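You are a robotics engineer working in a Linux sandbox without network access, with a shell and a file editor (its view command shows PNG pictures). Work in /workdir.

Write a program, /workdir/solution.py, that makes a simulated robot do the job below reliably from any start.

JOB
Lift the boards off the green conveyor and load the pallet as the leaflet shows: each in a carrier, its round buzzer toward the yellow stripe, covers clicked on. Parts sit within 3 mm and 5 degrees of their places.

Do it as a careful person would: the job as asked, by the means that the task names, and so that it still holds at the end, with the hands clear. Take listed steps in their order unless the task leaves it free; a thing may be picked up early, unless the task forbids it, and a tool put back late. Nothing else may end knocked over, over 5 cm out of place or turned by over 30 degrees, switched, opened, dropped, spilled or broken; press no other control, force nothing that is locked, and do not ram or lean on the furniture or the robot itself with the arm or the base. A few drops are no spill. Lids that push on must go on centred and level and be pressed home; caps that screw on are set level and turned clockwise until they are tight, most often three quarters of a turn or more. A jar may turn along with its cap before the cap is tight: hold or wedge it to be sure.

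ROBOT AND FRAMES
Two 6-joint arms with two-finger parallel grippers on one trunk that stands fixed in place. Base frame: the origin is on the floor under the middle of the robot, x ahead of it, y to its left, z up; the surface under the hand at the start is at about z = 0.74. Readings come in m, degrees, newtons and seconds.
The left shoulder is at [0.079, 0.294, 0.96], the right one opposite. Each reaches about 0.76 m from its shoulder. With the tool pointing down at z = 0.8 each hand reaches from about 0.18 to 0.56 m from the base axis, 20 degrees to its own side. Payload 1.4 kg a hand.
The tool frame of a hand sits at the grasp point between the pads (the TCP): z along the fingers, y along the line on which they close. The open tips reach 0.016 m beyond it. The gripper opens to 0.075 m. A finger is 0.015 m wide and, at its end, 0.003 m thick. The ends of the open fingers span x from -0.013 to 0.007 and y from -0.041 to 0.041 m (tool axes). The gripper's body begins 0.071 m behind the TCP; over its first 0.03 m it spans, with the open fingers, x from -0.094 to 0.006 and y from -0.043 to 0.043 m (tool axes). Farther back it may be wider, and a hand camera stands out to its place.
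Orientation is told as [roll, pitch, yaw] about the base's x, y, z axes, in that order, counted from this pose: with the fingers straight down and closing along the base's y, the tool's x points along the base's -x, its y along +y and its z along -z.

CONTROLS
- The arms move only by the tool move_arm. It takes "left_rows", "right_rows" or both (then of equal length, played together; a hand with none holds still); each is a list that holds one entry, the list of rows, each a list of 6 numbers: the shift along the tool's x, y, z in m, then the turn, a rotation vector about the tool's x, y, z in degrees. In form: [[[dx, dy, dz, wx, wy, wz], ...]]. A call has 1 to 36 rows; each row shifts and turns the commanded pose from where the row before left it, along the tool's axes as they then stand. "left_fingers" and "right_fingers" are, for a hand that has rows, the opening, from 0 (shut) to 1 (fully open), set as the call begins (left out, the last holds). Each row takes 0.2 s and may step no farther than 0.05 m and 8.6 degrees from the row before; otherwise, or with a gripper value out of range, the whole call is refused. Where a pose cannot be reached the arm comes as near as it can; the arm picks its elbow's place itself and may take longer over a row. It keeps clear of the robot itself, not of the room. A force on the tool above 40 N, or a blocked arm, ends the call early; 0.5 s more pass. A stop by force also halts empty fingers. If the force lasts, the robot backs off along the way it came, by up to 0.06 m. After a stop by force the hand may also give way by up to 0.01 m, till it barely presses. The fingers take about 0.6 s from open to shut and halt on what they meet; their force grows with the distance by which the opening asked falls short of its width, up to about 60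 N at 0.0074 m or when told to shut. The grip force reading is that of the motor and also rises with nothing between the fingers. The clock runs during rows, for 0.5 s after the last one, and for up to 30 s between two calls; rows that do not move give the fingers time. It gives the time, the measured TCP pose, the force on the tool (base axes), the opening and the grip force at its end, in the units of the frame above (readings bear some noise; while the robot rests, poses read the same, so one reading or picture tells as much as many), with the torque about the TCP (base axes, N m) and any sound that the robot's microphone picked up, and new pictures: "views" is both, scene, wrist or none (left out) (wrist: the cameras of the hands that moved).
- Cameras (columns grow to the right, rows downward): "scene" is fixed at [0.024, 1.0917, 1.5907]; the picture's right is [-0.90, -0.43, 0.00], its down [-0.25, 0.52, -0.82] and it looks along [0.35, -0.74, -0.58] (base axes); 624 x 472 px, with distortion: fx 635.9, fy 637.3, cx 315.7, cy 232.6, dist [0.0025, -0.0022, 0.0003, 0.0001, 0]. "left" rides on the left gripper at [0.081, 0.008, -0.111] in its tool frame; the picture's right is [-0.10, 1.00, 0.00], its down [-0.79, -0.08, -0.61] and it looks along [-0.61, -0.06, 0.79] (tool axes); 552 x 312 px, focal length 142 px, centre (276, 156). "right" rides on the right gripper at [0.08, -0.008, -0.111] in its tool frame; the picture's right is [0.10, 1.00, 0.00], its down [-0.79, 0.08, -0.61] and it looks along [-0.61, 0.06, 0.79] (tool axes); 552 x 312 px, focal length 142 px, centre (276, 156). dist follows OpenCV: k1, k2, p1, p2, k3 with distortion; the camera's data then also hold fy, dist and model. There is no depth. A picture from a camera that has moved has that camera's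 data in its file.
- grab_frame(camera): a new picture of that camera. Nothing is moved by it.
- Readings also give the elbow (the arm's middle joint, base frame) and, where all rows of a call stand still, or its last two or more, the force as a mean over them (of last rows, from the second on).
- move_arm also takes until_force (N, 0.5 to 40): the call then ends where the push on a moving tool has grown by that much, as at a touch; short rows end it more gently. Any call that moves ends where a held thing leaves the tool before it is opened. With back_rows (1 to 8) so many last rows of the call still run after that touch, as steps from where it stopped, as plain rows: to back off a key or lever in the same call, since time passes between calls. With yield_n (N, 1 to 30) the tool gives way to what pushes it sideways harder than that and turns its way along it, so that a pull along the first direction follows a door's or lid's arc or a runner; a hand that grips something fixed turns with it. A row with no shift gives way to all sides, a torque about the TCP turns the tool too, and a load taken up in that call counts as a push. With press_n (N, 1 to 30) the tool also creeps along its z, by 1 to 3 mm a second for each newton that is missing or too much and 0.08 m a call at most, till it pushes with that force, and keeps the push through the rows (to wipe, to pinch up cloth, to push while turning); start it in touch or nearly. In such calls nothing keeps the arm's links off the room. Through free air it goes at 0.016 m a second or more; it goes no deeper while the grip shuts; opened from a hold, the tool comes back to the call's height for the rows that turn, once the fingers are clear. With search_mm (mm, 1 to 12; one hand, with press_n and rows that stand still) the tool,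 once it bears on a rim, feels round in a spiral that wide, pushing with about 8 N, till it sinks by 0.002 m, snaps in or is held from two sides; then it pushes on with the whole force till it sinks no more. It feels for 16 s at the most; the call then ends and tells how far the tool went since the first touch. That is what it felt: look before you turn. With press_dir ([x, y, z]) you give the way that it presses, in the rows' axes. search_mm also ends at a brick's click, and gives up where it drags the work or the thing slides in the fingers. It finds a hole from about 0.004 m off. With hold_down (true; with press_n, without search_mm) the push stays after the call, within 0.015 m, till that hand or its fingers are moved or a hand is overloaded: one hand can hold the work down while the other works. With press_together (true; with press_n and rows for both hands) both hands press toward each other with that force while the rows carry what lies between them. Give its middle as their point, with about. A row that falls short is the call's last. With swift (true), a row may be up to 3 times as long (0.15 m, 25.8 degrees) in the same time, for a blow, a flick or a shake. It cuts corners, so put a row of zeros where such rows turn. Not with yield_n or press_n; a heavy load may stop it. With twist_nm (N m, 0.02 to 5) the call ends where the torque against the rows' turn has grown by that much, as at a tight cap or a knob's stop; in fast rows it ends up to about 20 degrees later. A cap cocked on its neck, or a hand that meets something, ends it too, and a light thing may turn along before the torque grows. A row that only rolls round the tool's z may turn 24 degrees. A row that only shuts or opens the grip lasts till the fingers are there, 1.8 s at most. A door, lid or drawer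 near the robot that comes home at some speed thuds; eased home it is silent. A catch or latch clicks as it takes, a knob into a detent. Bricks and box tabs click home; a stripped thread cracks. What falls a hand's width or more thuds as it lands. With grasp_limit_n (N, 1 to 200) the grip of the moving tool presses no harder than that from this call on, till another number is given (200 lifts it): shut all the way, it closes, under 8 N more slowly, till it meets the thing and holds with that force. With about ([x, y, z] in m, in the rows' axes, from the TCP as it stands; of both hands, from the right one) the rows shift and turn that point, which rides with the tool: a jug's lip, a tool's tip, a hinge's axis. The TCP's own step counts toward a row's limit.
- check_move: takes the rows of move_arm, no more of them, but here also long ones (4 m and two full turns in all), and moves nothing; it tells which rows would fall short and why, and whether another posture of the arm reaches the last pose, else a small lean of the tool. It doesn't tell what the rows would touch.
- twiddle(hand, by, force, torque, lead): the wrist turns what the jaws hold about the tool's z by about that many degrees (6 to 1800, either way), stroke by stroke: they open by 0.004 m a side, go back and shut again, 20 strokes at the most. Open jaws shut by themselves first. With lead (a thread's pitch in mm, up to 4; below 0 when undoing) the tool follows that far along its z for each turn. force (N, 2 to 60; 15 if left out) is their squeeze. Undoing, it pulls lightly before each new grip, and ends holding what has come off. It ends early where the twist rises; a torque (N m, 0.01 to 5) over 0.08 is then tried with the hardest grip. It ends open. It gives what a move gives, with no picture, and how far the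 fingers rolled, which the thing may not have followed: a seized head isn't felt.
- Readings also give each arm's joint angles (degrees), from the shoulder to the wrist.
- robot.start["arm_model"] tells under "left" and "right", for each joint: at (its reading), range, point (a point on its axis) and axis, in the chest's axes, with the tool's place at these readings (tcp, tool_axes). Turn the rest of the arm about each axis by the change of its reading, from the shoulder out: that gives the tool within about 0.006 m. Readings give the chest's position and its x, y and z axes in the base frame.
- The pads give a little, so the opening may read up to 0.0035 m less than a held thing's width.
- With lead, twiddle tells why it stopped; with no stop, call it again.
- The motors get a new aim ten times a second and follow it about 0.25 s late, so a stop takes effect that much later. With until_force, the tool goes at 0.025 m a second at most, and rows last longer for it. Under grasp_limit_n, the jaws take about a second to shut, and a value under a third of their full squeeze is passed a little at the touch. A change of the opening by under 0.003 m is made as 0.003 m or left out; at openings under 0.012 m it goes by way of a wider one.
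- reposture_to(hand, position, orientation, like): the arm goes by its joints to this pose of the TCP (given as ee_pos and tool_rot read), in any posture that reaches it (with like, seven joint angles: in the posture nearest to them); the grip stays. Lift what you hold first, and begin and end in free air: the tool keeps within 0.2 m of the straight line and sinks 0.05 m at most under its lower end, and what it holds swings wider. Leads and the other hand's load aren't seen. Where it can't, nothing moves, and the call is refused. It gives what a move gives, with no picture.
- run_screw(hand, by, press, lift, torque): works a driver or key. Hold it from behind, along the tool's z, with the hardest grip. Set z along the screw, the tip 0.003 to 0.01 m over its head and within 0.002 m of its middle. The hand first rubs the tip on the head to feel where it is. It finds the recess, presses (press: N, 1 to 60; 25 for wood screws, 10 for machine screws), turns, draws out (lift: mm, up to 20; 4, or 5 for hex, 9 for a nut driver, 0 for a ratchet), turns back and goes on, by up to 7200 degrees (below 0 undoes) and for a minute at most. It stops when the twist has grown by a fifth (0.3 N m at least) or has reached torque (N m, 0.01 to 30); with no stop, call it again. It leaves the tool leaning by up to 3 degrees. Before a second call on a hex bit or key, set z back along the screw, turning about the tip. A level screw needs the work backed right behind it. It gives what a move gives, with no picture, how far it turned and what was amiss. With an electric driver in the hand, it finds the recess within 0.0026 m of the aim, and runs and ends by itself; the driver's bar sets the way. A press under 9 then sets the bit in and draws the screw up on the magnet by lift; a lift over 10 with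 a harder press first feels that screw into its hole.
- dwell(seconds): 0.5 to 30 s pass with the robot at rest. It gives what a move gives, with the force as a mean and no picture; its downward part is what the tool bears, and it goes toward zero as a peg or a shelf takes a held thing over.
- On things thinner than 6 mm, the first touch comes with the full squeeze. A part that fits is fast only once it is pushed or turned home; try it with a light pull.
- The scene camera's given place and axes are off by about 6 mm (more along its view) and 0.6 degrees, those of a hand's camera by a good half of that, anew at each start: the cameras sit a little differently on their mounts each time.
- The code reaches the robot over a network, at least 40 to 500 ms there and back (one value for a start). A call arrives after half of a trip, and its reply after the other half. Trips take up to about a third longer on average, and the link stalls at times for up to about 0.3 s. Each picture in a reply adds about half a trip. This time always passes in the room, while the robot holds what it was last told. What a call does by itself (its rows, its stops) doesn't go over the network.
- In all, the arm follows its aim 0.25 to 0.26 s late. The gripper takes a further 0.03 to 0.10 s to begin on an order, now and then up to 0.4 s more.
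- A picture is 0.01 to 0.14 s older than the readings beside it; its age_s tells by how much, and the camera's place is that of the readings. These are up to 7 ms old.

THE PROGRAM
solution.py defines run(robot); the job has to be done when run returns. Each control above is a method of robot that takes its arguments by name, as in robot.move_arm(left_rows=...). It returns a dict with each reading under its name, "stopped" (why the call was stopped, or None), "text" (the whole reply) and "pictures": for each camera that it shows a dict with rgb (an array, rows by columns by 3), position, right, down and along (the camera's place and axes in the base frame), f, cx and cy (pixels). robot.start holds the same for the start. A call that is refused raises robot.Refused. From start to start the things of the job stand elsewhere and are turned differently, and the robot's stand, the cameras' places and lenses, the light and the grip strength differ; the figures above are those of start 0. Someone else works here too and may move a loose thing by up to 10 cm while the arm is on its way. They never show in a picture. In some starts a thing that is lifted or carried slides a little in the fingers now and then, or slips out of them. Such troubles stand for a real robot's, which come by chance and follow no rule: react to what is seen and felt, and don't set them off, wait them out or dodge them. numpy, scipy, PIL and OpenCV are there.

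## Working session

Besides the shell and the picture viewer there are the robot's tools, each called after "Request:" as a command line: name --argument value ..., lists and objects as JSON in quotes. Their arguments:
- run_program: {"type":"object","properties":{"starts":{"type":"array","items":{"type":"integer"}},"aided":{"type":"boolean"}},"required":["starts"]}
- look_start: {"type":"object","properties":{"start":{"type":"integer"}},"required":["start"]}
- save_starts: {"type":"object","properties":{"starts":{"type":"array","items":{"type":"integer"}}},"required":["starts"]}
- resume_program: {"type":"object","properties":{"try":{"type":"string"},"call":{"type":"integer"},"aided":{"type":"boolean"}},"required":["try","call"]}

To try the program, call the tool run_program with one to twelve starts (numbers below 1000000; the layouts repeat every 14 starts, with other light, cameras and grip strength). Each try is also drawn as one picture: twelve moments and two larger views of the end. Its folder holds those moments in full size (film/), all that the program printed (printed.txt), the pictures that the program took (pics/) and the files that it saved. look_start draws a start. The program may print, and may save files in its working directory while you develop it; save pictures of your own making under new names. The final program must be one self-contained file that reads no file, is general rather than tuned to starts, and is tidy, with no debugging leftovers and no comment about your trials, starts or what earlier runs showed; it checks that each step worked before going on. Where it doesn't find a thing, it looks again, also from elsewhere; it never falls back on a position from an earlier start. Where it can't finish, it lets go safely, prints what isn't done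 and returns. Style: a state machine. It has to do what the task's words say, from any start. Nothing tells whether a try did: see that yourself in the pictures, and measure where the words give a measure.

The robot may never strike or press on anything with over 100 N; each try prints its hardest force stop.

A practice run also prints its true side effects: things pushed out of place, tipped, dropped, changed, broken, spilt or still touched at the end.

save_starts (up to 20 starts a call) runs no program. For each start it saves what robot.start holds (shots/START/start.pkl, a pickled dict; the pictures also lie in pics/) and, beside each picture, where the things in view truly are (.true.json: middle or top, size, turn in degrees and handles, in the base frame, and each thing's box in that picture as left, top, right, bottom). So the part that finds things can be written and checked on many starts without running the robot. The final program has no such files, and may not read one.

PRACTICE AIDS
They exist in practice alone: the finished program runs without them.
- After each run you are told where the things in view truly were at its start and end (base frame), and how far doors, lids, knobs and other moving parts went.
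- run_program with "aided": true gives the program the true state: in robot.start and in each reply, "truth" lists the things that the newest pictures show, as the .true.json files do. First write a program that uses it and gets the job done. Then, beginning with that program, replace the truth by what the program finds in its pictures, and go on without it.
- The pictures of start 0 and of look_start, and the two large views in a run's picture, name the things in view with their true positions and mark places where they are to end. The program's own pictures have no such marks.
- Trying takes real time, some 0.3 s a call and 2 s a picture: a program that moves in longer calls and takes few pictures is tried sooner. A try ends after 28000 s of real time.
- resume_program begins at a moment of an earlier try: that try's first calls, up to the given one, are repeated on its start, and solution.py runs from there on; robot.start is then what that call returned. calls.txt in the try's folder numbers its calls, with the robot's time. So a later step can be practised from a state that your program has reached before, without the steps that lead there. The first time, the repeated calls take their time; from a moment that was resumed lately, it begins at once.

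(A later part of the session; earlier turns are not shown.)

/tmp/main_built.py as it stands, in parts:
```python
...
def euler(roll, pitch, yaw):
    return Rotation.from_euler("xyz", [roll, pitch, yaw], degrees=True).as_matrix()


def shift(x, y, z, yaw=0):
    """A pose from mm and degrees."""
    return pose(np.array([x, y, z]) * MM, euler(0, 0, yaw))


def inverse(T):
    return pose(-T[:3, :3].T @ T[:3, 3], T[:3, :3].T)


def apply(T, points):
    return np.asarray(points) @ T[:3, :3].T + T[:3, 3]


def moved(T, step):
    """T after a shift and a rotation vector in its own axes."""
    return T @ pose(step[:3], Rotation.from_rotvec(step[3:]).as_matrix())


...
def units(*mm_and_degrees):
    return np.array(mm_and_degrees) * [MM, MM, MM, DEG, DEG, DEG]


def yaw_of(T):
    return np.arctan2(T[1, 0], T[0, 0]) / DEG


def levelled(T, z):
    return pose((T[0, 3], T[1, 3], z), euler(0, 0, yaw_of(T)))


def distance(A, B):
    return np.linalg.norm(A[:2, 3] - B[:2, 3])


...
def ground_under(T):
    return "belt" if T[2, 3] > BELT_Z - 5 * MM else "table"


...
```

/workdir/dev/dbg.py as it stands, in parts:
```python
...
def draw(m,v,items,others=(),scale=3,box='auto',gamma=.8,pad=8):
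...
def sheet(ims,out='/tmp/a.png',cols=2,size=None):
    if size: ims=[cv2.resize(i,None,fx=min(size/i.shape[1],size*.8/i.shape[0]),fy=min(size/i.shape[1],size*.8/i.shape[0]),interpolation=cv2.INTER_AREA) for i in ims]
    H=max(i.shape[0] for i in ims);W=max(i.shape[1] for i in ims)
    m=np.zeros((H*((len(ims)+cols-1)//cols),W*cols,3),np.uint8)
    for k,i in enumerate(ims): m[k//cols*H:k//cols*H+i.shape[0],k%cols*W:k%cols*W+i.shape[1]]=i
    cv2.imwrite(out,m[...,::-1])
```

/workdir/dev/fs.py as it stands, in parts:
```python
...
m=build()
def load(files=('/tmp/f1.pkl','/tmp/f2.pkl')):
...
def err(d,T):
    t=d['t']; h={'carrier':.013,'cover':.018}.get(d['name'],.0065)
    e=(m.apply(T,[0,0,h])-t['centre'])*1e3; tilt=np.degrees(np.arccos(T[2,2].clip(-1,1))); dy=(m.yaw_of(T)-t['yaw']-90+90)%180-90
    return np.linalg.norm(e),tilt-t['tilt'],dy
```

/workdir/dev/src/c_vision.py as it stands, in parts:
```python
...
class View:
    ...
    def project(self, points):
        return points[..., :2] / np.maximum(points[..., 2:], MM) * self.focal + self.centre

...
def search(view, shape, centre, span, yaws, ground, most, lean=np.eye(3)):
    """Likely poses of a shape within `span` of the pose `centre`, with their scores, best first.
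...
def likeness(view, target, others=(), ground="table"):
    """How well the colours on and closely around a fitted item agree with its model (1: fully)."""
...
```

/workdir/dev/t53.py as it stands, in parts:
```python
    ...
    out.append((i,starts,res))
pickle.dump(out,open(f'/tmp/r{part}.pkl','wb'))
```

```bash
cd /workdir/dev; ls -la /tmp/f1.pkl /tmp/f2.pkl /tmp/r0.pkl /tmp/r1.pkl; cat dbg.py; cat > /tmp/q.py <<'E'
import sys; sys.path.insert(0,'/workdir/dev')
from fs import *
D=load()
for i,d in enumerate(D):
    t=d['t']
    print(i,d['run'][4:],d['drop'],d['call'],d['by'],d['name'],d['slot'],t and (t['centre'],t['yaw']+90,t['tilt']),len(d['others']))
E
python3 /tmp/q.py
```

```text
-rw-r--r-- 1 agent agent 70188032 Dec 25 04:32 /tmp/f1.pkl
-rw-r--r-- 1 agent agent 65813589 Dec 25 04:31 /tmp/f2.pkl
-rw-r--r-- 1 agent agent   304495 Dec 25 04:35 /tmp/r0.pkl
-rw-r--r-- 1 agent agent   285369 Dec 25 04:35 /tmp/r1.pkl
import numpy as np, cv2, pickle, glob
np.set_printoptions(precision=2,suppress=True,linewidth=200)
def build(parts=None):
    import types
    src=''.join(open(f).read() for f in sorted(glob.glob('/workdir/dev/src/*.py')) if parts is None or f.split('/')[-1][0] in parts)
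    open('/tmp/main_built.py','w').write(src)
    import sys; m=types.ModuleType('main'); sys.modules['main']=m; exec(compile(src,'/tmp/main_built.py','exec'),m.__dict__); return m
def things(r):
    th=r.get('truth') or []; return th['things'] if isinstance(th,dict) else th
def draw(m,v,items,others=(),scale=3,box='auto',gamma=.8,pad=8):
    im=cv2.resize((255*(v.rgb.clip(0,255)/255)**gamma).astype(np.uint8),None,fx=scale,fy=scale,interpolation=cv2.INTER_CUBIC); Q=[]
    for i,it in enumerate(items):
        p=m.edge_points(v,list(items)+list(others),it,9999)[0]
        q=(v.project(m.apply(it[1],p))+.5)*scale-.5; Q.append(q)
        for x,y in q.round().astype(int): im[y:y+1+(scale>3),x:x+1+(scale>3)]=[(255,0,0),(255,0,255),(0,255,0),(0,255,255)][i%4]
    q=np.vstack(Q) if Q else []
    if box=='auto':
        if len(q): lo=np.maximum(q.min(0)-pad*scale,0).astype(int); hi=(q.max(0)+pad*scale).astype(int); im=im[lo[1]:hi[1],lo[0]:hi[0]]
    elif box: im=im[box[1]*scale:box[3]*scale,box[0]*scale:box[2]*scale]
    return im
def sheet(ims,out='/tmp/a.png',cols=2,size=None):
    if size: ims=[cv2.resize(i,None,fx=min(size/i.shape[1],size*.8/i.shape[0]),fy=min(size/i.shape[1],size*.8/i.shape[0]),interpolation=cv2.INTER_AREA) for i in ims]
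    H=max(i.shape[0] for i in ims);W=max(i.shape[1] for i in ims)
    m=np.zeros((H*((len(ims)+cols-1)//cols),W*cols,3),np.uint8)
    for k,i in enumerate(ims): m[k//cols*H:k//cols*H+i.shape[0],k%cols*W:k%cols*W+i.shape[1]]=i
    cv2.imwrite(out,m[...,::-1])
0 start0 2 92 seek carrier -1 ([0.419, -0.298, 0.753], -6.0, 0) 0
1 start0 2 94 see_part carrier -1 ([0.419, -0.298, 0.753], -6.0, 0) 0
2 start0 2 96 see_part carrier -1 ([0.419, -0.298, 0.753], -6.0, 0) 0
3 start0 2 98 see_part carrier -1 ([0.419, -0.298, 0.753], -6.0, 0) 0
4 start0 3 145 seek green board -1 ([0.462, -0.005, 0.784], 0.0, 0) 1
5 start0 3 148 see_part green board -1 ([0.462, -0.005, 0.784], 0.0, 0) 1
6 start0 3 150 see_part green board -1 ([0.462, -0.005, 0.784], 0.0, 0) 1
7 start0 4 245 seek cover 0 ([0.569, -0.013, 0.765], -7.0, 7) 1
8 start0 4 247 see_part cover 0 ([0.569, -0.013, 0.765], -7.0, 7) 1
9 start0 4 249 see_part cover 0 ([0.569, -0.013, 0.765], -7.0, 7) 1
10 start0 5 317 seek cover -1 ([0.471, -0.16, 0.785], 27.0, 26) 1
11 start0 5 319 see_part cover -1 ([0.471, -0.16, 0.785], 27.0, 26) 1
12 start0 5 321 see_part cover -1 ([0.471, -0.16, 0.785], 27.0, 26) 1
13 start0 5 323 see_part cover -1 ([0.471, -0.16, 0.785], 27.0, 26) 1
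14 start0 5 325 see_part cover -1 ([0.471, -0.16, 0.785], 27.0, 26) 1
15 start0 5 327 see_part cover -1 ([0.471, -0.16, 0.785], 27.0, 26) 1
16 start0 5 329 see_part cover -1 ([0.471, -0.16, 0.785], 27.0, 26) 1
17 start10 1 33 seek carrier 0 ([0.368, -0.203, 0.753], 28.0, 0) 1
18 start10 1 35 see_part carrier 0 ([0.368, -0.203, 0.753], 28.0, 0) 0
19 start10 1 37 see_part carrier 0 ([0.368, -0.203, 0.753], 28.0, 0) 0
20 start10 2 205 seek green board 1 ([0.411, 0.143, 0.784], 10.0, 3) 1
21 start10 2 207 see_part green board 1 ([0.411, 0.143, 0.784], 10.0, 3) 1
22 start10 2 209 see_part green board 1 ([0.411, 0.143, 0.784], 10.0, 3) 1
23 start10 2 220 see_part green board 1 ([0.406, 0.137, 0.781], 10.0, 0) 1
24 start10 2 222 see_part green board 1 ([0.406, 0.137, 0.781], 10.0, 0) 1
25 start10 3 252 seek cover 0 ([0.517, 0.025, 0.781], 1.0, 28) 1
26 start10 3 255 see_part cover 0 ([0.517, 0.025, 0.781], 1.0, 28) 0
27 start10 3 257 see_part cover 0 ([0.517, 0.025, 0.781], 1.0, 28) 0
28 start10 3 259 see_part cover 0 ([0.517, 0.025, 0.781], 1.0, 28) 0
29 start10 4 342 seek cover 1 ([0.537, 0.027, 0.769], 9.0, 13) 1
30 start10 4 345 see_part cover 1 ([0.537, 0.027, 0.769], 9.0, 13) 1
31 start10 4 347 see_part cover 1 ([0.537, 0.027, 0.769], 10.0, 13) 1
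32 start10 4 349 see_part cover 1 ([0.537, 0.027, 0.769], 10.0, 13) 1
33 start11 1 37 seek carrier 0 ([0.432, 0.017, 0.772], -11.0, 9) 1
34 start11 1 40 see_part carrier 0 ([0.432, 0.017, 0.772], -11.0, 9) 1
35 start11 1 42 see_part carrier 0 ([0.432, 0.017, 0.772], -11.0, 9) 1
36 start11 1 44 see_part carrier 0 ([0.432, 0.017, 0.772], -11.0, 9) 1
37 start11 1 46 see_part carrier 0 ([0.432, 0.017, 0.772], -11.0, 9) 1
38 start11 2 76 seek carrier 1 ([0.441, 0.134, 0.77], -5.0, 8) 1
39 start11 2 78 see_part carrier 1 ([0.441, 0.134, 0.77], -5.0, 8) 1
40 start11 2 80 see_part carrier 1 ([0.441, 0.134, 0.77], -5.0, 8) 1
41 start11 2 82 see_part carrier 1 ([0.441, 0.134, 0.77], -5.0, 8) 1
42 start11 2 84 see_part carrier 1 ([0.441, 0.134, 0.77], -5.0, 8) 1
43 start11 3 171 seek green board -1 ([0.441, 0.015, 0.786], -4.0, 6) 1
44 start11 3 174 see_part green board -1 ([0.441, 0.015, 0.786], -4.0, 6) 1
45 start11 3 176 see_part green board -1 ([0.441, 0.015, 0.786], -4.0, 6) 1
46 start11 4 242 seek green board 1 ([0.46, 0.167, 0.794], -17.0, 26) 1
47 start11 4 244 seek green board 1 ([0.46, 0.167, 0.794], -17.0, 26) 1
48 start11 4 246 see_part green board 1 ([0.46, 0.167, 0.794], -17.0, 26) 1
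49 start11 4 248 see_part green board 1 ([0.46, 0.167, 0.794], -17.0, 26) 1
50 start11 4 250 see_part green board 1 ([0.46, 0.167, 0.794], -17.0, 26) 1
51 start11 4 252 see_part green board 1 ([0.46, 0.167, 0.794], -17.0, 26) 1
52 start11 4 254 see_part green board 1 ([0.46, 0.167, 0.794], -17.0, 26) 1
53 start11 5 292 seek cover 0 ([0.483, 0.008, 0.786], 11.0, 28) 1
54 start11 5 294 see_part cover 0 ([0.483, 0.008, 0.786], 11.0, 28) 1
55 start11 5 296 seek cover 0 ([0.483, 0.008, 0.786], 11.0, 28) 1
56 start11 5 298 see_part cover 0 ([0.483, 0.008, 0.786], 11.0, 28) 0
57 start11 5 300 see_part cover 0 ([0.483, 0.008, 0.786], 11.0, 28) 0
58 start11 5 302 see_part cover 0 ([0.483, 0.008, 0.786], 11.0, 28) 0
59 start1 1 36 seek carrier 1 ([0.476, -0.148, 0.765], -5.0, 14) 1
60 start1 1 38 see_part carrier 1 ([0.476, -0.148, 0.765], -5.0, 14) 1
61 start1 1 40 seek carrier 1 ([0.476, -0.148, 0.765], -5.0, 14) 1
62 start1 1 42 see_part carrier 1 ([0.476, -0.148, 0.765], -5.0, 14) 1
63 start1 1 44 seek carrier 1 ([0.476, -0.148, 0.765], -5.0, 14) 1
64 start13 1 58 seek carrier 1 ([0.428, 0.074, 0.775], -16.0, 0) 1
65 start13 1 60 see_part carrier 1 ([0.428, 0.074, 0.775], -16.0, 0) 1
66 start13 1 62 see_part carrier 1 ([0.428, 0.074, 0.775], -16.0, 0) 1
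67 start13 2 213 seek cover 0 ([0.494, 0.001, 0.781], -32.0, 26) 1
68 start13 2 215 see_part cover 0 ([0.494, 0.001, 0.781], -32.0, 26) 0
69 start13 2 217 see_part cover 0 ([0.494, 0.001, 0.781], -32.0, 26) 0
70 start3 1 63 seek carrier 1 ([0.385, -0.206, 0.76], 21.0, 8) 1
71 start3 1 65 see_part carrier 1 ([0.385, -0.206, 0.76], 21.0, 8) 0
72 start3 1 67 see_part carrier 1 ([0.385, -0.206, 0.76], 21.0, 8) 0
73 start3 1 73 see_part carrier 1 ([0.414, -0.196, 0.76], 22.0, 9) 0
74 start3 1 75 seek carrier 1 ([0.414, -0.196, 0.76], 22.0, 9) 0
75 start3 1 77 see_part carrier 1 ([0.414, -0.196, 0.76], 22.0, 9) 1
76 start3 1 79 see_part carrier 1 ([0.414, -0.196, 0.76], 22.0, 9) 1
77 start3 2 113 seek carrier -1 ([0.422, -0.114, 0.771], 7.0, 9) 1
78 start3 2 115 see_part carrier -1 ([0.422, -0.114, 0.771], 7.0, 9) 1
79 start3 2 117 see_part carrier -1 ([0.422, -0.114, 0.771], 7.0, 9) 1
80 start3 2 119 see_part carrier -1 ([0.422, -0.114, 0.771], 7.0, 9) 1
81 start3 2 121 see_part carrier -1 ([0.422, -0.114, 0.771], 7.0, 9) 1
82 start3 2 123 see_part carrier -1 ([0.422, -0.114, 0.771], 7.0, 9) 1
83 start3 3 130 seek carrier -1 ([0.422, -0.116, 0.771], 7.0, 9) 1
84 start3 3 132 see_part carrier -1 ([0.422, -0.116, 0.771], 7.0, 9) 1
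85 start3 3 134 see_part carrier -1 ([0.422, -0.116, 0.771], 7.0, 9) 1
86 start3 3 136 see_part carrier -1 ([0.422, -0.116, 0.771], 7.0, 9) 1
87 start3 3 138 see_part carrier -1 ([0.422, -0.116, 0.771], 7.0, 9) 1
88 start3 3 140 see_part carrier -1 ([0.422, -0.116, 0.771], 7.0, 9) 1
89 start3 4 254 seek green board 1 ([0.505, 0.244, 0.814], -5.0, 18) 0
90 start3 4 256 see_part green board 1 ([0.505, 0.244, 0.814], -5.0, 18) 0
91 start3 4 258 see_part green board 1 ([0.505, 0.244, 0.814], -5.0, 18) 0
92 start3 4 260 see_part green board 1 ([0.505, 0.244, 0.814], -5.0, 18) 0
93 start7 1 35 seek carrier 0 ([0.426, 0.012, 0.77], -13.0, 8) 1
94 start7 1 38 see_part carrier 0 ([0.426, 0.012, 0.77], -13.0, 8) 1
95 start7 1 40 see_part carrier 0 ([0.426, 0.012, 0.77], -13.0, 8) 1
96 start7 1 42 see_part carrier 0 ([0.426, 0.012, 0.77], -13.0, 8) 1
97 start7 1 44 see_part carrier 0 ([0.426, 0.012, 0.77], -13.0, 8) 1
98 start7 1 46 see_part carrier 0 ([0.426, 0.012, 0.77], -13.0, 8) 1
99 start7 2 79 seek carrier 1 ([0.443, 0.088, 0.773], -13.0, 13) 1
100 start7 2 81 see_part carrier 1 ([0.443, 0.088, 0.773], -13.0, 13) 1
101 start7 2 83 see_part carrier 1 ([0.443, 0.088, 0.773], -13.0, 13) 1
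102 start7 2 85 see_part carrier 1 ([0.443, 0.088, 0.773], -13.0, 13) 1
103 start7 2 87 see_part carrier 1 ([0.443, 0.088, 0.773], -13.0, 13) 1
104 start7 2 89 see_part carrier 1 ([0.443, 0.088, 0.773], -13.0, 13) 1
105 start7 3 169 seek green board -1 ([0.448, 0.111, 0.774], -13.0, 22) 1
106 start7 3 171 seek green board -1 ([0.448, 0.111, 0.774], -13.0, 22) 1
107 start7 3 173 seek green board -1 ([0.448, 0.111, 0.774], -13.0, 22) 1
108 start7 3 175 seek green board -1 ([0.448, 0.111, 0.774], -13.0, 22) 1
109 start7 3 177 see_part green board -1 ([0.448, 0.111, 0.774], -13.0, 22) 1
110 start7 3 179 seek green board -1 ([0.448, 0.111, 0.774], -13.0, 22) 1
111 start7 3 181 see_part green board -1 ([0.448, 0.111, 0.774], -13.0, 22) 1
112 start7 4 219 seek blue board 0 ([0.384, 0.264, 0.747], 15.0, 1) 0
113 start7 4 221 see_part blue board 0 ([0.384, 0.264, 0.747], 15.0, 1) 0
114 start7 4 223 see_part blue board 0 ([0.384, 0.264, 0.747], 15.0, 1) 0
115 start7 5 255 seek green board 1 ([0.505, 0.15, 0.766], 173.0, 138) 1
116 start7 5 257 seek green board 1 ([0.505, 0.15, 0.766], 173.0, 138) 1
117 start7 5 259 see_part green board 1 ([0.505, 0.15, 0.766], 173.0, 138) 1
118 start7 5 261 see_part green board 1 ([0.51, 0.151, 0.766], 178.0, 140) 1
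119 start7 5 263 see_part green board 1 ([0.514, 0.151, 0.766], 180.0, 141) 1
120 start7 5 265 see_part green board 1 ([0.514, 0.151, 0.766], 180.0, 141) 1
121 start7 5 267 see_part green board 1 ([0.514, 0.152, 0.766], 181.0, 141) 1
122 start5 1 34 seek carrier 1 ([0.462, -0.056, 0.775], -4.0, 0) 1
123 start5 1 37 see_part carrier 1 ([0.462, -0.056, 0.775], -4.0, 0) 1
124 start5 1 39 see_part carrier 1 ([0.462, -0.056, 0.775], -4.0, 0) 1
```

```bash
cd /workdir/dev; cat > /tmp/q.py <<'E'
import sys; sys.path.insert(0,'/workdir/dev')
from fs import *
D=load(); ims=[]
for i in map(int,sys.argv[1:]):
    d=D[i]; v=d['view']; q=v.project(m.apply(m.inverse(v.camera),np.array(d['t']['centre'])))
    x,y=int(np.clip(q[0],90,462)),int(np.clip(q[1],70,242))
    im=draw(m,v,[],box=(x-90,y-70,x+90,y+70),scale=3).copy(); cv2.putText(im,str(i),(5,20),0,.7,(255,255,0),2); ims.append(im)
sheet(ims,cols=3)
E
python3 /tmp/q.py 10 25 53 55 67 70 105 46 115
```

```text
(no output)
```

View /tmp/a.png

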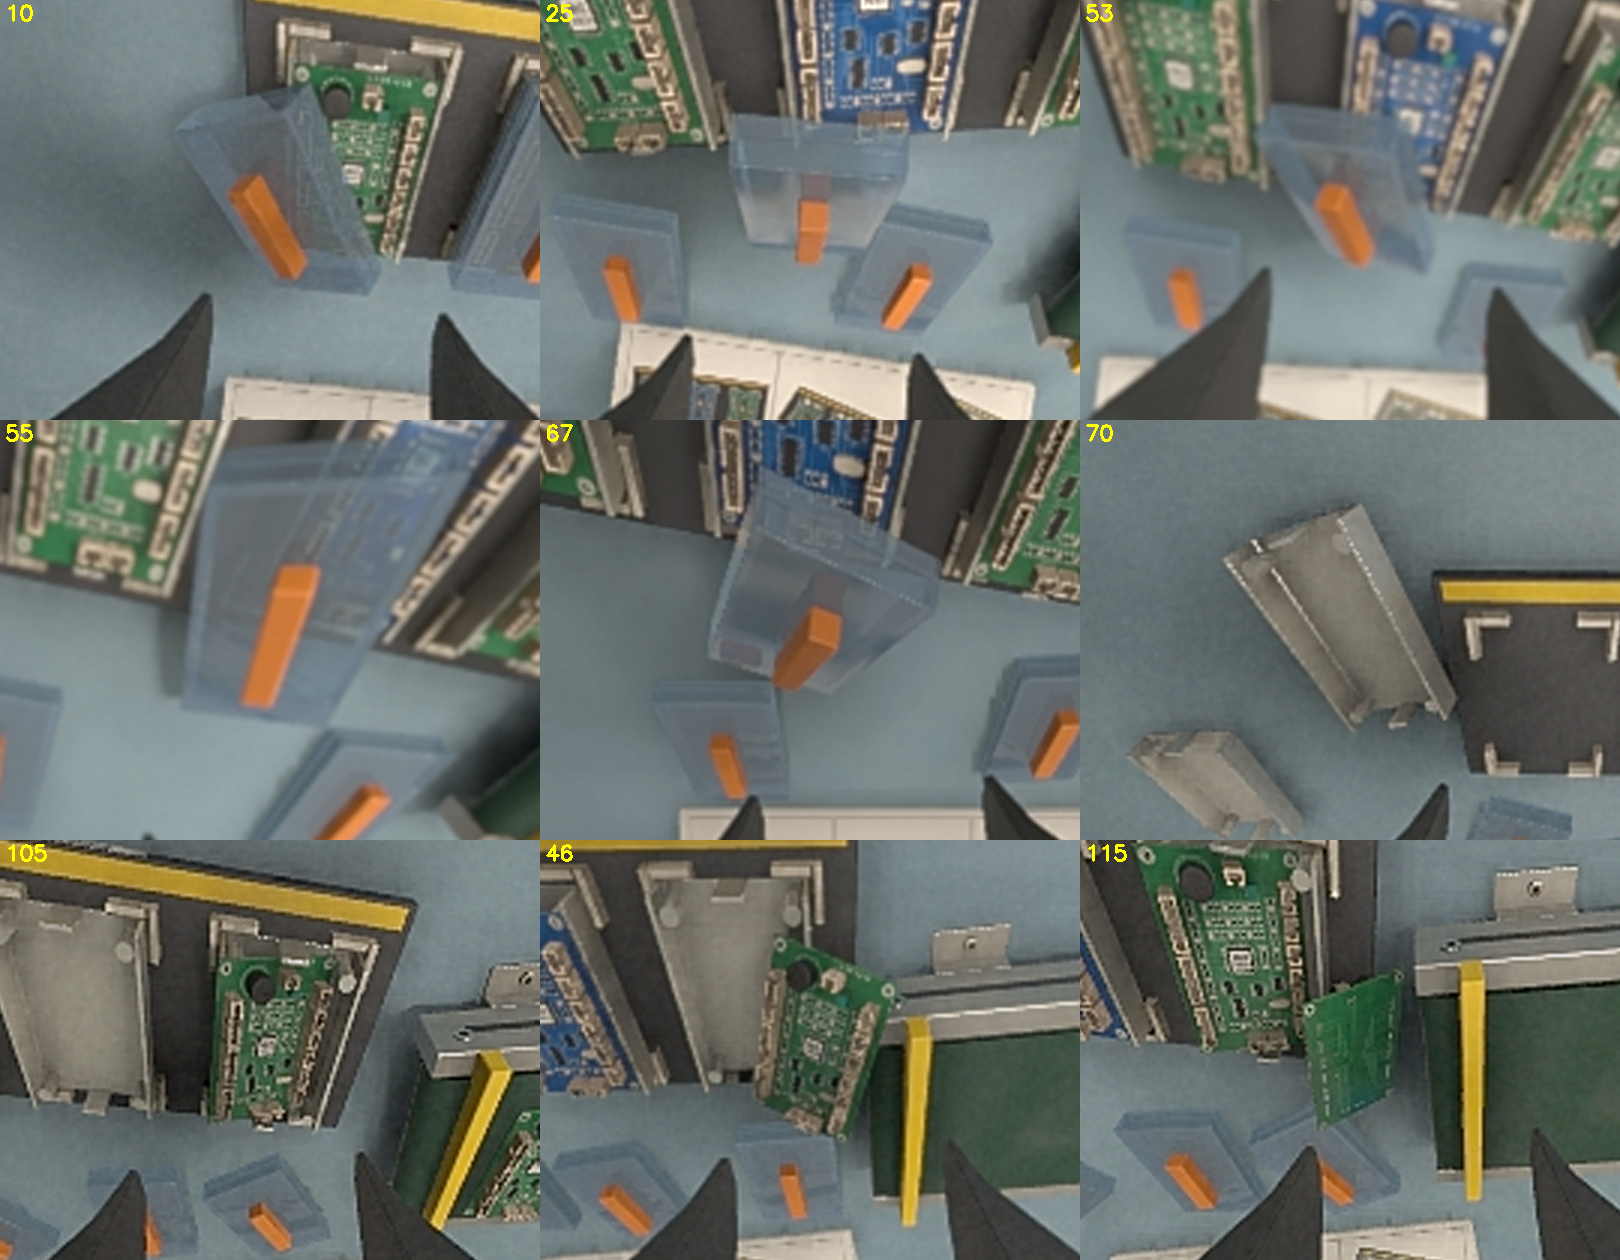

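```bash
cd /workdir/dev; cat > t54.py <<'E'
from fs import *
import sys,time
D=load(); part=int(sys.argv[1])
LEANS=[m.euler(r,p,0) for r,p in ((0,0),(12,0),(-12,0),(0,12),(0,-12),(26,0),(-26,0),(0,26),(0,-26),(18,18),(18,-18),(-18,18),(-18,-18))]
out=[]; cnt={}
def hunt(v,S,fell,floors,others,taken,top):
    starts=[]
    for h,g in floors:
        for s,sc in m.search(v,S,m.levelled(fell,h),.11,m.yaw_of(fell)+np.arange(-90,90,10),g,4):
            if any(m.distance(s,T)<.025 for T in taken): continue
            for lean in LEANS:
                starts+=m.search(v,S,s,.025,m.yaw_of(s)+np.arange(-24,25,8),g,1,lean)
    starts.sort(key=lambda x:-x[1]); oth=[v.hand,*others]
    def rate(st):
        g=m.ground_under(v.camera@st)
        seen,share=m.fit(v,S,st,m.ASKEW,oth,m.WIDE,g); return seen,share,m.likeness(v,(S,seen),oth,g)
    groups=[]
    for T,sc in starts:
        for g in groups:
            if m.distance(g[0][0],T)<.05: g.append((T,sc)); break
        else: groups.append([(T,sc)])
    rng=np.random.default_rng(0); res=[]
    for g in groups[:3]:
        fits=[rate(m.inverse(v.camera)@T) for T,sc in g[:14]]; hist=[max(fits,key=lambda r:r[1]+r[2])]
        for k in range(40):
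            fits.sort(key=lambda r:-r[1]-r[2]); T=fits[k%3][0]@m.shift(0,0,top)
            T=m.moved(T,rng.normal(size=6)*m.units(0,0,0,9,9,5)); T[:3,3]*=1+rng.normal()*.05
            fits.append(rate(T@m.shift(0,0,-top)))
            if k%10==9: hist.append(max(fits,key=lambda r:r[1]+r[2]))
        res.append((g[0][1],hist))
    return res
for i,d in enumerate(D):
    k=d['run'],d['drop']
    if not d['t'] or d['t']['tilt']>60 or (d['t']['tilt']<8 and d['by']!='seek'): continue
    if d['by']!='seek' and i not in (11,26,30,47,54,60,68,71,73,90,100,109): continue
    cnt[k]=cnt.get(k,0)+1
    if cnt[k]>3 or list(cnt).index(k)%2!=part: continue
    t0=time.time(); v=d['view']; S=m.SHAPES[d['name']]; others=d['others']
    floors=[(.74,'table'),(.76,'plate' if others else 'table'),(.78,'plate' if others else 'table')]+[(.80,'belt')]*('board' in d['name'])
    res=hunt(v,S,d['fell'],floors,others,[d['pallet']@T for n,T in d['loaded'] if n==d['name']],{'carrier':13,'cover':28}.get(d['name'],6))
    print(i,d['run'][4:],d['by'],d['name'][:5],d['t']['tilt'],f'{time.time()-t0:.0f}s')
    for sc,hist in res:
        e=err(d,v.camera@hist[-1][0])
        print('     ',round(sc,2),'fell',round(m.distance(d['fell'],v.camera@hist[-1][0])*1e3),' '.join(f'{r[1]:.2f}+{r[2]:.2f}'+('*' if np.all(np.abs(err(d,v.camera@r[0]))<[9,5,5]) else ' ') for r in hist),np.array(e).round(),flush=True)
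    out.append((i,res))
pickle.dump(out,open(f'/tmp/r{part}.pkl','wb'))
E
export OMP_NUM_THREADS=1 OPENBLAS_NUM_THREADS=1; (timeout 560 python3 t54.py 0 > /tmp/o0.txt 2>&1 &  timeout 560 python3 t54.py 1 > /tmp/o1.txt 2>&1; wait); cat /tmp/o0.txt /tmp/o1.txt
```

```text
0 start0 seek carri 0 4s
      0.79 fell 2 0.86+0.87* 0.86+0.87* 0.86+0.88* 0.87+0.87* 0.87+0.87* [2. 1. 1.]
7 start0 seek cover 7 20s
      0.91 fell 22 0.86+0.95* 0.86+0.95* 0.86+0.95* 0.86+0.95* 0.86+0.95* [ 5. -1. -1.]
      0.76 fell 133 0.86+0.96  0.88+0.96  0.89+0.96  0.89+0.96  0.89+0.96  [139.  -6.  -2.]
      0.72 fell 150 0.45+0.85  0.71+0.95  0.78+0.95  0.78+0.95  0.78+0.95  [137.   3.  10.]
17 start10 seek carri 0 12s
      0.8 fell 93 0.80+0.87* 0.82+0.88* 0.84+0.87* 0.84+0.87* 0.84+0.87* [2. 1. 0.]
      0.66 fell 172 0.69+0.81  0.78+0.82  0.78+0.82  0.80+0.84  0.80+0.84  [161.   1. -59.]
      0.45 fell 104 0.52+0.85  0.83+0.89  0.84+0.89  0.90+0.89  0.89+0.90  [184.  30. -15.]
25 start10 seek cover 28 19s
      0.9 fell 116 0.79+0.93  0.79+0.93  0.79+0.93  0.79+0.93  0.79+0.93  [110. -27.  -8.]
      0.76 fell 166 0.70+0.89  0.82+0.90  0.82+0.90  0.82+0.90  0.82+0.90  [167. -27.  -6.]
      0.75 fell 120 0.45+0.89  0.79+0.93  0.79+0.93  0.79+0.93  0.79+0.94  [114. -27.  -9.]
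26 start10 see_part cover 28 13s
      0.89 fell 107 0.71+0.93  0.72+0.93  0.72+0.93  0.72+0.93  0.72+0.93  [101. -27.  -8.]
      0.85 fell 161 0.65+0.92  0.65+0.92  0.65+0.92  0.67+0.92  0.67+0.92  [161. -26.  -7.]
      0.83 fell 161 0.43+0.89  0.64+0.92  0.64+0.92  0.64+0.92  0.64+0.92  [161. -26.  -8.]
33 start11 seek carri 9 10s
      0.54 fell 5 0.80+0.83* 0.80+0.83* 0.80+0.83* 0.80+0.83* 0.80+0.83* [ 4. -2. -0.]
      0.31 fell 95 0.55+0.94  0.81+0.97  0.81+0.97  0.81+0.97  0.81+0.97  [108.  10. -80.]
43 start11 seek green 6 16s
      0.53 fell 1 0.53+0.72* 0.54+0.72* 0.54+0.72* 0.54+0.72* 0.54+0.72* [ 4.  0. -0.]
      0.36 fell 46 0.30+0.40  0.36+0.39  0.38+0.44  0.36+0.49  0.36+0.49  [ 58.  43. -12.]
      0.3 fell 116 0.91+0.96  0.91+0.96  0.91+0.96  0.93+0.97  0.93+0.97  [132.   4.  88.]
53 start11 seek cover 28 23s
      0.81 fell 17 0.43+0.72  0.58+0.80  0.58+0.80  0.58+0.80  0.59+0.80  [ 2. -1.  7.]
      0.66 fell 195 0.47+0.90  0.70+0.95  0.70+0.95  0.70+0.95  0.70+0.95  [174. -28. -17.]
      0.42 fell 160 0.51+0.88  0.79+0.94  0.79+0.94  0.79+0.94  0.79+0.94  [191. -14.  76.]
54 start11 see_part cover 28 27s
      0.88 fell 180 0.80+0.92  0.82+0.92  0.82+0.92  0.82+0.92  0.82+0.92  [179. -27. -12.]
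      0.78 fell 13 0.88+0.94  0.88+0.94  0.88+0.94  0.88+0.94  0.88+0.94  [ 3. -1.  7.]
      0.69 fell 181 0.60+0.92  0.82+0.92  0.82+0.92  0.82+0.92  0.83+0.92  [180. -27. -12.]
55 start11 seek cover 28 26s
      0.89 fell 178 0.73+0.93  0.74+0.93  0.74+0.93  0.74+0.93  0.75+0.93  [177. -27. -11.]
      0.86 fell 13 0.83+0.84  0.83+0.84  0.83+0.84  0.83+0.85  0.83+0.85  [ 3. -2.  7.]
      0.69 fell 179 0.41+0.92  0.74+0.93  0.74+0.93  0.74+0.93  0.74+0.93  [178. -26. -12.]
64 start13 seek carri 0 10s
      0.5 fell 2 0.83+0.77* 0.87+0.77* 0.87+0.77* 0.87+0.77* 0.87+0.77* [ 5.  1. -1.]
      0.32 fell 70 0.63+0.86  0.81+0.91  0.88+0.92  0.88+0.92  0.88+0.92  [ 79.   7. -90.]
70 start3 seek carri 8 10s
      0.54 fell 116 0.73+0.73  0.75+0.73  0.75+0.73  0.75+0.73  0.75+0.73  [14. 14.  1.]
      0.47 fell 117 0.75+0.74  0.86+0.74  0.88+0.74  0.87+0.80  0.87+0.80  [224.   9. -15.]
71 start3 see_part carri 8 6s
      0.7 fell 114 0.68+0.70  0.68+0.70  0.68+0.71  0.68+0.71  0.68+0.71  [11.  6. -1.]
73 start3 see_part carri 9 14s
      0.65 fell 98 0.65+0.61* 0.71+0.60* 0.71+0.60* 0.71+0.60* 0.71+0.60* [ 3.  0. -0.]
      0.47 fell 111 0.34+0.32  0.44+0.44  0.62+0.66  0.63+0.65  0.63+0.65  [17.  9.  1.]
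      0.26 fell 18 0.64+0.13  0.67+0.13  0.70+0.14  0.71+0.14  0.76+0.14  [86. 10. 78.]
83 start3 seek carri 9 15s
      0.53 fell 5 0.87+0.83* 0.87+0.83* 0.87+0.83* 0.87+0.83* 0.87+0.83* [ 2. -1.  0.]
      0.45 fell 112 0.52+0.73  0.75+0.69  0.75+0.69  0.67+0.81  0.67+0.81  [115.   1.  -7.]
      0.45 fell 4 0.83+0.83* 0.85+0.83* 0.85+0.83* 0.85+0.83* 0.85+0.83* [ 2. -1.  0.]
93 start7 seek carri 8 6s
      0.51 fell 3 0.84+0.80* 0.84+0.80* 0.85+0.80* 0.85+0.80* 0.86+0.80* [ 5. -2.  2.]
105 start7 seek green 22 11s
      0.48 fell 11 0.39+0.69  0.41+0.71* 0.41+0.71* 0.41+0.71* 0.41+0.71* [ 8.  3. -0.]
      0.28 fell 51 0.19+0.52  0.34+0.39  0.41+0.50  0.41+0.50  0.41+0.50  [ 62.  37. -20.]
106 start7 seek green 22 8s
      0.53 fell 9 0.45+0.72* 0.47+0.71* 0.47+0.71* 0.47+0.71* 0.47+0.71* [ 1.  0. -1.]
107 start7 seek green 22 13s
      0.5 fell 9 0.42+0.72* 0.42+0.72* 0.42+0.72* 0.42+0.72* 0.42+0.72* [ 9.  1. -0.]
      0.33 fell 37 0.47+0.43  0.51+0.47  0.51+0.47  0.51+0.47  0.71+0.36  [48. 13. 89.]
      0.26 fell 49 0.43+0.60  0.61+0.65  0.61+0.65  0.72+0.66  0.72+0.66  [49. 13. 88.]
122 start5 seek carri 0 13s
      0.49 fell 109 0.67+0.73  0.77+0.74* 0.78+0.74* 0.78+0.74* 0.78+0.74* [ 8.  2. -1.]
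      0.4 fell 110 0.78+0.74* 0.78+0.74* 0.78+0.74* 0.78+0.74* 0.78+0.74* [ 7.  2. -1.]
      0.39 fell 74 0.56+0.77  0.65+0.94  0.68+0.92  0.68+0.92  0.68+0.92  [178.  19.  -8.]
4 start0 seek green 0 11s
      0.6 fell 3 0.68+0.71* 0.69+0.70* 0.70+0.70* 0.70+0.70* 0.70+0.70* [6. 1. 0.]
      0.31 fell 115 0.93+0.95  0.93+0.95  0.93+0.95  0.93+0.95  0.93+0.95  [116.   0.  89.]
10 start0 seek cover 26 22s
      0.8 fell 19 0.70+0.90* 0.71+0.91* 0.72+0.91* 0.74+0.90* 0.74+0.90* [5. 4. 1.]
      0.4 fell 154 0.49+0.76  0.53+0.75  0.55+0.74  0.55+0.74  0.55+0.74  [174.   2.  68.]
      0.39 fell 75 0.54+0.85  0.51+0.91  0.63+0.92  0.63+0.92  0.63+0.92  [96. -0. 60.]
11 start0 see_part cover 26 23s
      0.75 fell 22 0.70+0.92* 0.71+0.92* 0.71+0.92* 0.72+0.92* 0.72+0.92* [ 4. -1. -0.]
      0.5 fell 146 0.52+0.83  0.52+0.83  0.52+0.83  0.54+0.82  0.54+0.82  [169. -17.  61.]
      0.42 fell 90 0.45+0.78  0.49+0.75  0.51+0.75  0.56+0.73  0.56+0.73  [ 83. -17.  62.]
20 start10 seek green 3 14s
      0.63 fell 1 0.69+0.72* 0.70+0.72* 0.70+0.73* 0.70+0.73* 0.70+0.73* [ 4.  2. -1.]
      0.31 fell 122 0.34+0.23  0.34+0.23  0.39+0.28  0.45+0.31  0.45+0.31  [118.  58.  74.]
29 start10 seek cover 13 20s
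      0.83 fell 25 0.46+0.77  0.67+0.82  0.70+0.82  0.70+0.82  0.70+0.82  [ 46.  21. -36.]
      0.39 fell 185 0.40+0.54  0.63+0.52  0.65+0.52  0.65+0.52  0.65+0.52  [168.  33. -22.]
      0.32 fell 71 0.32+0.13  0.36+0.31  0.61+0.44  0.61+0.44  0.73+0.44  [87. 22. 66.]
30 start10 see_part cover 13 19s
      0.51 fell 67 0.44+0.71  0.46+0.72  0.46+0.72  0.50+0.72  0.50+0.72  [ 64.  19. -47.]
      0.37 fell 60 0.40+0.83  0.40+0.83  0.40+0.83  0.40+0.83  0.49+0.81  [ 88.   7. -81.]
      0.35 fell 120 0.37+0.51  0.55+0.62  0.72+0.60  0.72+0.60  0.75+0.63  [123.  18.  -5.]
38 start11 seek carri 8 10s
      0.55 fell 2 0.86+0.83* 0.86+0.83* 0.86+0.83* 0.86+0.83* 0.86+0.83* [ 4. -0. -0.]
      0.32 fell 61 0.40+0.83  0.67+0.85  0.67+0.85  0.68+0.86  0.73+0.86  [ 64.  22. -87.]
46 start11 seek green 26 14s
      0.52 fell 11 0.59+0.73* 0.59+0.73* 0.59+0.73* 0.59+0.73* 0.59+0.73* [ 3. -1. -2.]
      0.35 fell 38 0.30+0.26  0.37+0.39  0.37+0.39  0.37+0.39  0.37+0.41  [45. 21.  0.]
47 start11 seek green 26 20s
      0.52 fell 11 0.55+0.76* 0.56+0.75  0.58+0.76* 0.58+0.76* 0.58+0.76* [ 8.  1. -3.]
      0.28 fell 112 0.45+0.67  0.77+0.81  0.77+0.81  0.77+0.81  0.84+0.76  [107.  27.  32.]
      0.27 fell 222 0.69+0.15  0.73+0.30  0.77+0.31  0.79+0.33  0.79+0.33  [245. -14. -69.]
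59 start1 seek carri 14 14s
      0.64 fell 80 0.65+0.81* 0.72+0.81* 0.73+0.81* 0.73+0.81* 0.73+0.82* [ 6.  1. -0.]
      0.41 fell 97 0.48+0.59  0.72+0.78  0.72+0.78  0.73+0.81  0.73+0.81  [184.  10. -10.]
      0.37 fell 46 0.25+0.64  0.55+0.76  0.55+0.76  0.55+0.79  0.55+0.79  [127.  -5. -16.]
60 start1 see_part carri 14 14s
      0.61 fell 83 0.77+0.72* 0.78+0.72* 0.78+0.72* 0.78+0.72* 0.78+0.73* [ 5. -0.  1.]
      0.46 fell 91 0.12+0.64  0.39+0.72  0.43+0.71  0.55+0.61  0.54+0.74  [172.  16.  39.]
      0.46 fell 184 0.32+0.27  0.36+0.30  0.34+0.40  0.34+0.40  0.57+0.26  [195.  40. -38.]
61 start1 seek carri 14 13s
      0.64 fell 83 0.87+0.81* 0.87+0.81* 0.87+0.81* 0.87+0.81* 0.87+0.81* [ 4. -0.  1.]
      0.37 fell 69 0.42+0.55  0.57+0.85  0.57+0.85  0.64+0.84  0.64+0.84  [147.  -0.  -9.]
      0.33 fell 89 0.30+0.61  0.38+0.71  0.38+0.71  0.43+0.73  0.47+0.72  [28. 26.  6.]
67 start13 seek cover 26 23s
      0.9 fell 147 0.74+0.87  0.74+0.90  0.74+0.90  0.74+0.90  0.74+0.90  [142. -24.  24.]
      0.8 fell 32 0.47+0.78* 0.67+0.79* 0.70+0.79* 0.70+0.79* 0.70+0.79* [ 4. -0. -3.]
      0.78 fell 165 0.83+0.91  0.88+0.91  0.88+0.91  0.88+0.91  0.88+0.91  [193. -25.  28.]
68 start13 see_part cover 26 13s
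      0.9 fell 141 0.74+0.94  0.74+0.94  0.74+0.94  0.74+0.94  0.74+0.94  [135. -25.  23.]
      0.76 fell 141 0.65+0.94  0.66+0.94  0.66+0.94  0.66+0.94  0.72+0.94  [135. -25.  23.]
      0.39 fell 114 0.40+0.53  0.50+0.45  0.50+0.45  0.50+0.45  0.49+0.47  [145.  14. -84.]
77 start3 seek carri 9 15s
      0.5 fell 2 0.84+0.81* 0.89+0.81* 0.89+0.81* 0.89+0.81* 0.89+0.81* [ 2. -1.  1.]
      0.45 fell 2 0.75+0.79* 0.87+0.81* 0.87+0.81* 0.87+0.81* 0.87+0.81* [ 2. -1.  1.]
      0.45 fell 117 0.72+0.64  0.77+0.68  0.91+0.65  0.91+0.65  0.89+0.71  [117.  -8.  -2.]
89 start3 seek green 18 18s
      0.53 fell 2 0.66+0.63* 0.66+0.63* 0.66+0.63* 0.66+0.63* 0.66+0.63* [ 2. -1. -0.]
      0.4 fell 84 0.48+0.39  0.48+0.39  0.48+0.39  0.48+0.39  0.48+0.39  [ 94.  10. -77.]
      0.38 fell 145 0.36+0.32  0.36+0.36  0.50+0.28  0.50+0.28  0.50+0.28  [172.  18.  47.]
90 start3 see_part green 18 17s
      0.45 fell 2 0.69+0.61* 0.69+0.61* 0.69+0.61* 0.69+0.61* 0.69+0.62* [ 2. -0.  0.]
      0.38 fell 128 0.19+0.38  0.26+0.42  0.29+0.41  0.46+0.31  0.46+0.31  [149.  32.   3.]
      0.35 fell 105 0.31+0.35  0.42+0.28  0.36+0.37  0.38+0.39  0.38+0.39  [123.   3. -75.]
99 start7 seek carri 13 10s
      0.5 fell 1 0.83+0.81* 0.83+0.81* 0.83+0.81* 0.83+0.81* 0.83+0.81* [ 2. -1. -1.]
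      0.33 fell 48 0.63+0.87  0.63+0.87  0.63+0.87  0.63+0.87  0.63+0.87  [53. 13. 89.]
100 start7 see_part carri 13 12s
      0.53 fell 2 0.87+0.82* 0.88+0.82* 0.88+0.82* 0.88+0.82* 0.88+0.82* [ 1.  0. -1.]
      0.44 fell 77 0.22+0.30  0.21+0.47  0.10+0.60  0.20+0.60  0.23+0.59  [91. 27. -8.]
      0.34 fell 53 0.75+0.83  0.75+0.83  0.75+0.83  0.75+0.83  0.75+0.83  [ 56. -10.  90.]
112 start7 seek blue  1 14s
      0.52 fell 89 0.55+0.69* 0.55+0.69* 0.55+0.69* 0.55+0.69* 0.55+0.69* [ 5.  2. -1.]
      0.4 fell 164 0.47+0.52  0.57+0.48  0.57+0.48  0.57+0.48  0.57+0.48  [252.  28. -21.]
      0.34 fell 129 0.36+0.34  0.36+0.34  0.40+0.35  0.44+0.36  0.44+0.36  [226.  11. -13.]
```

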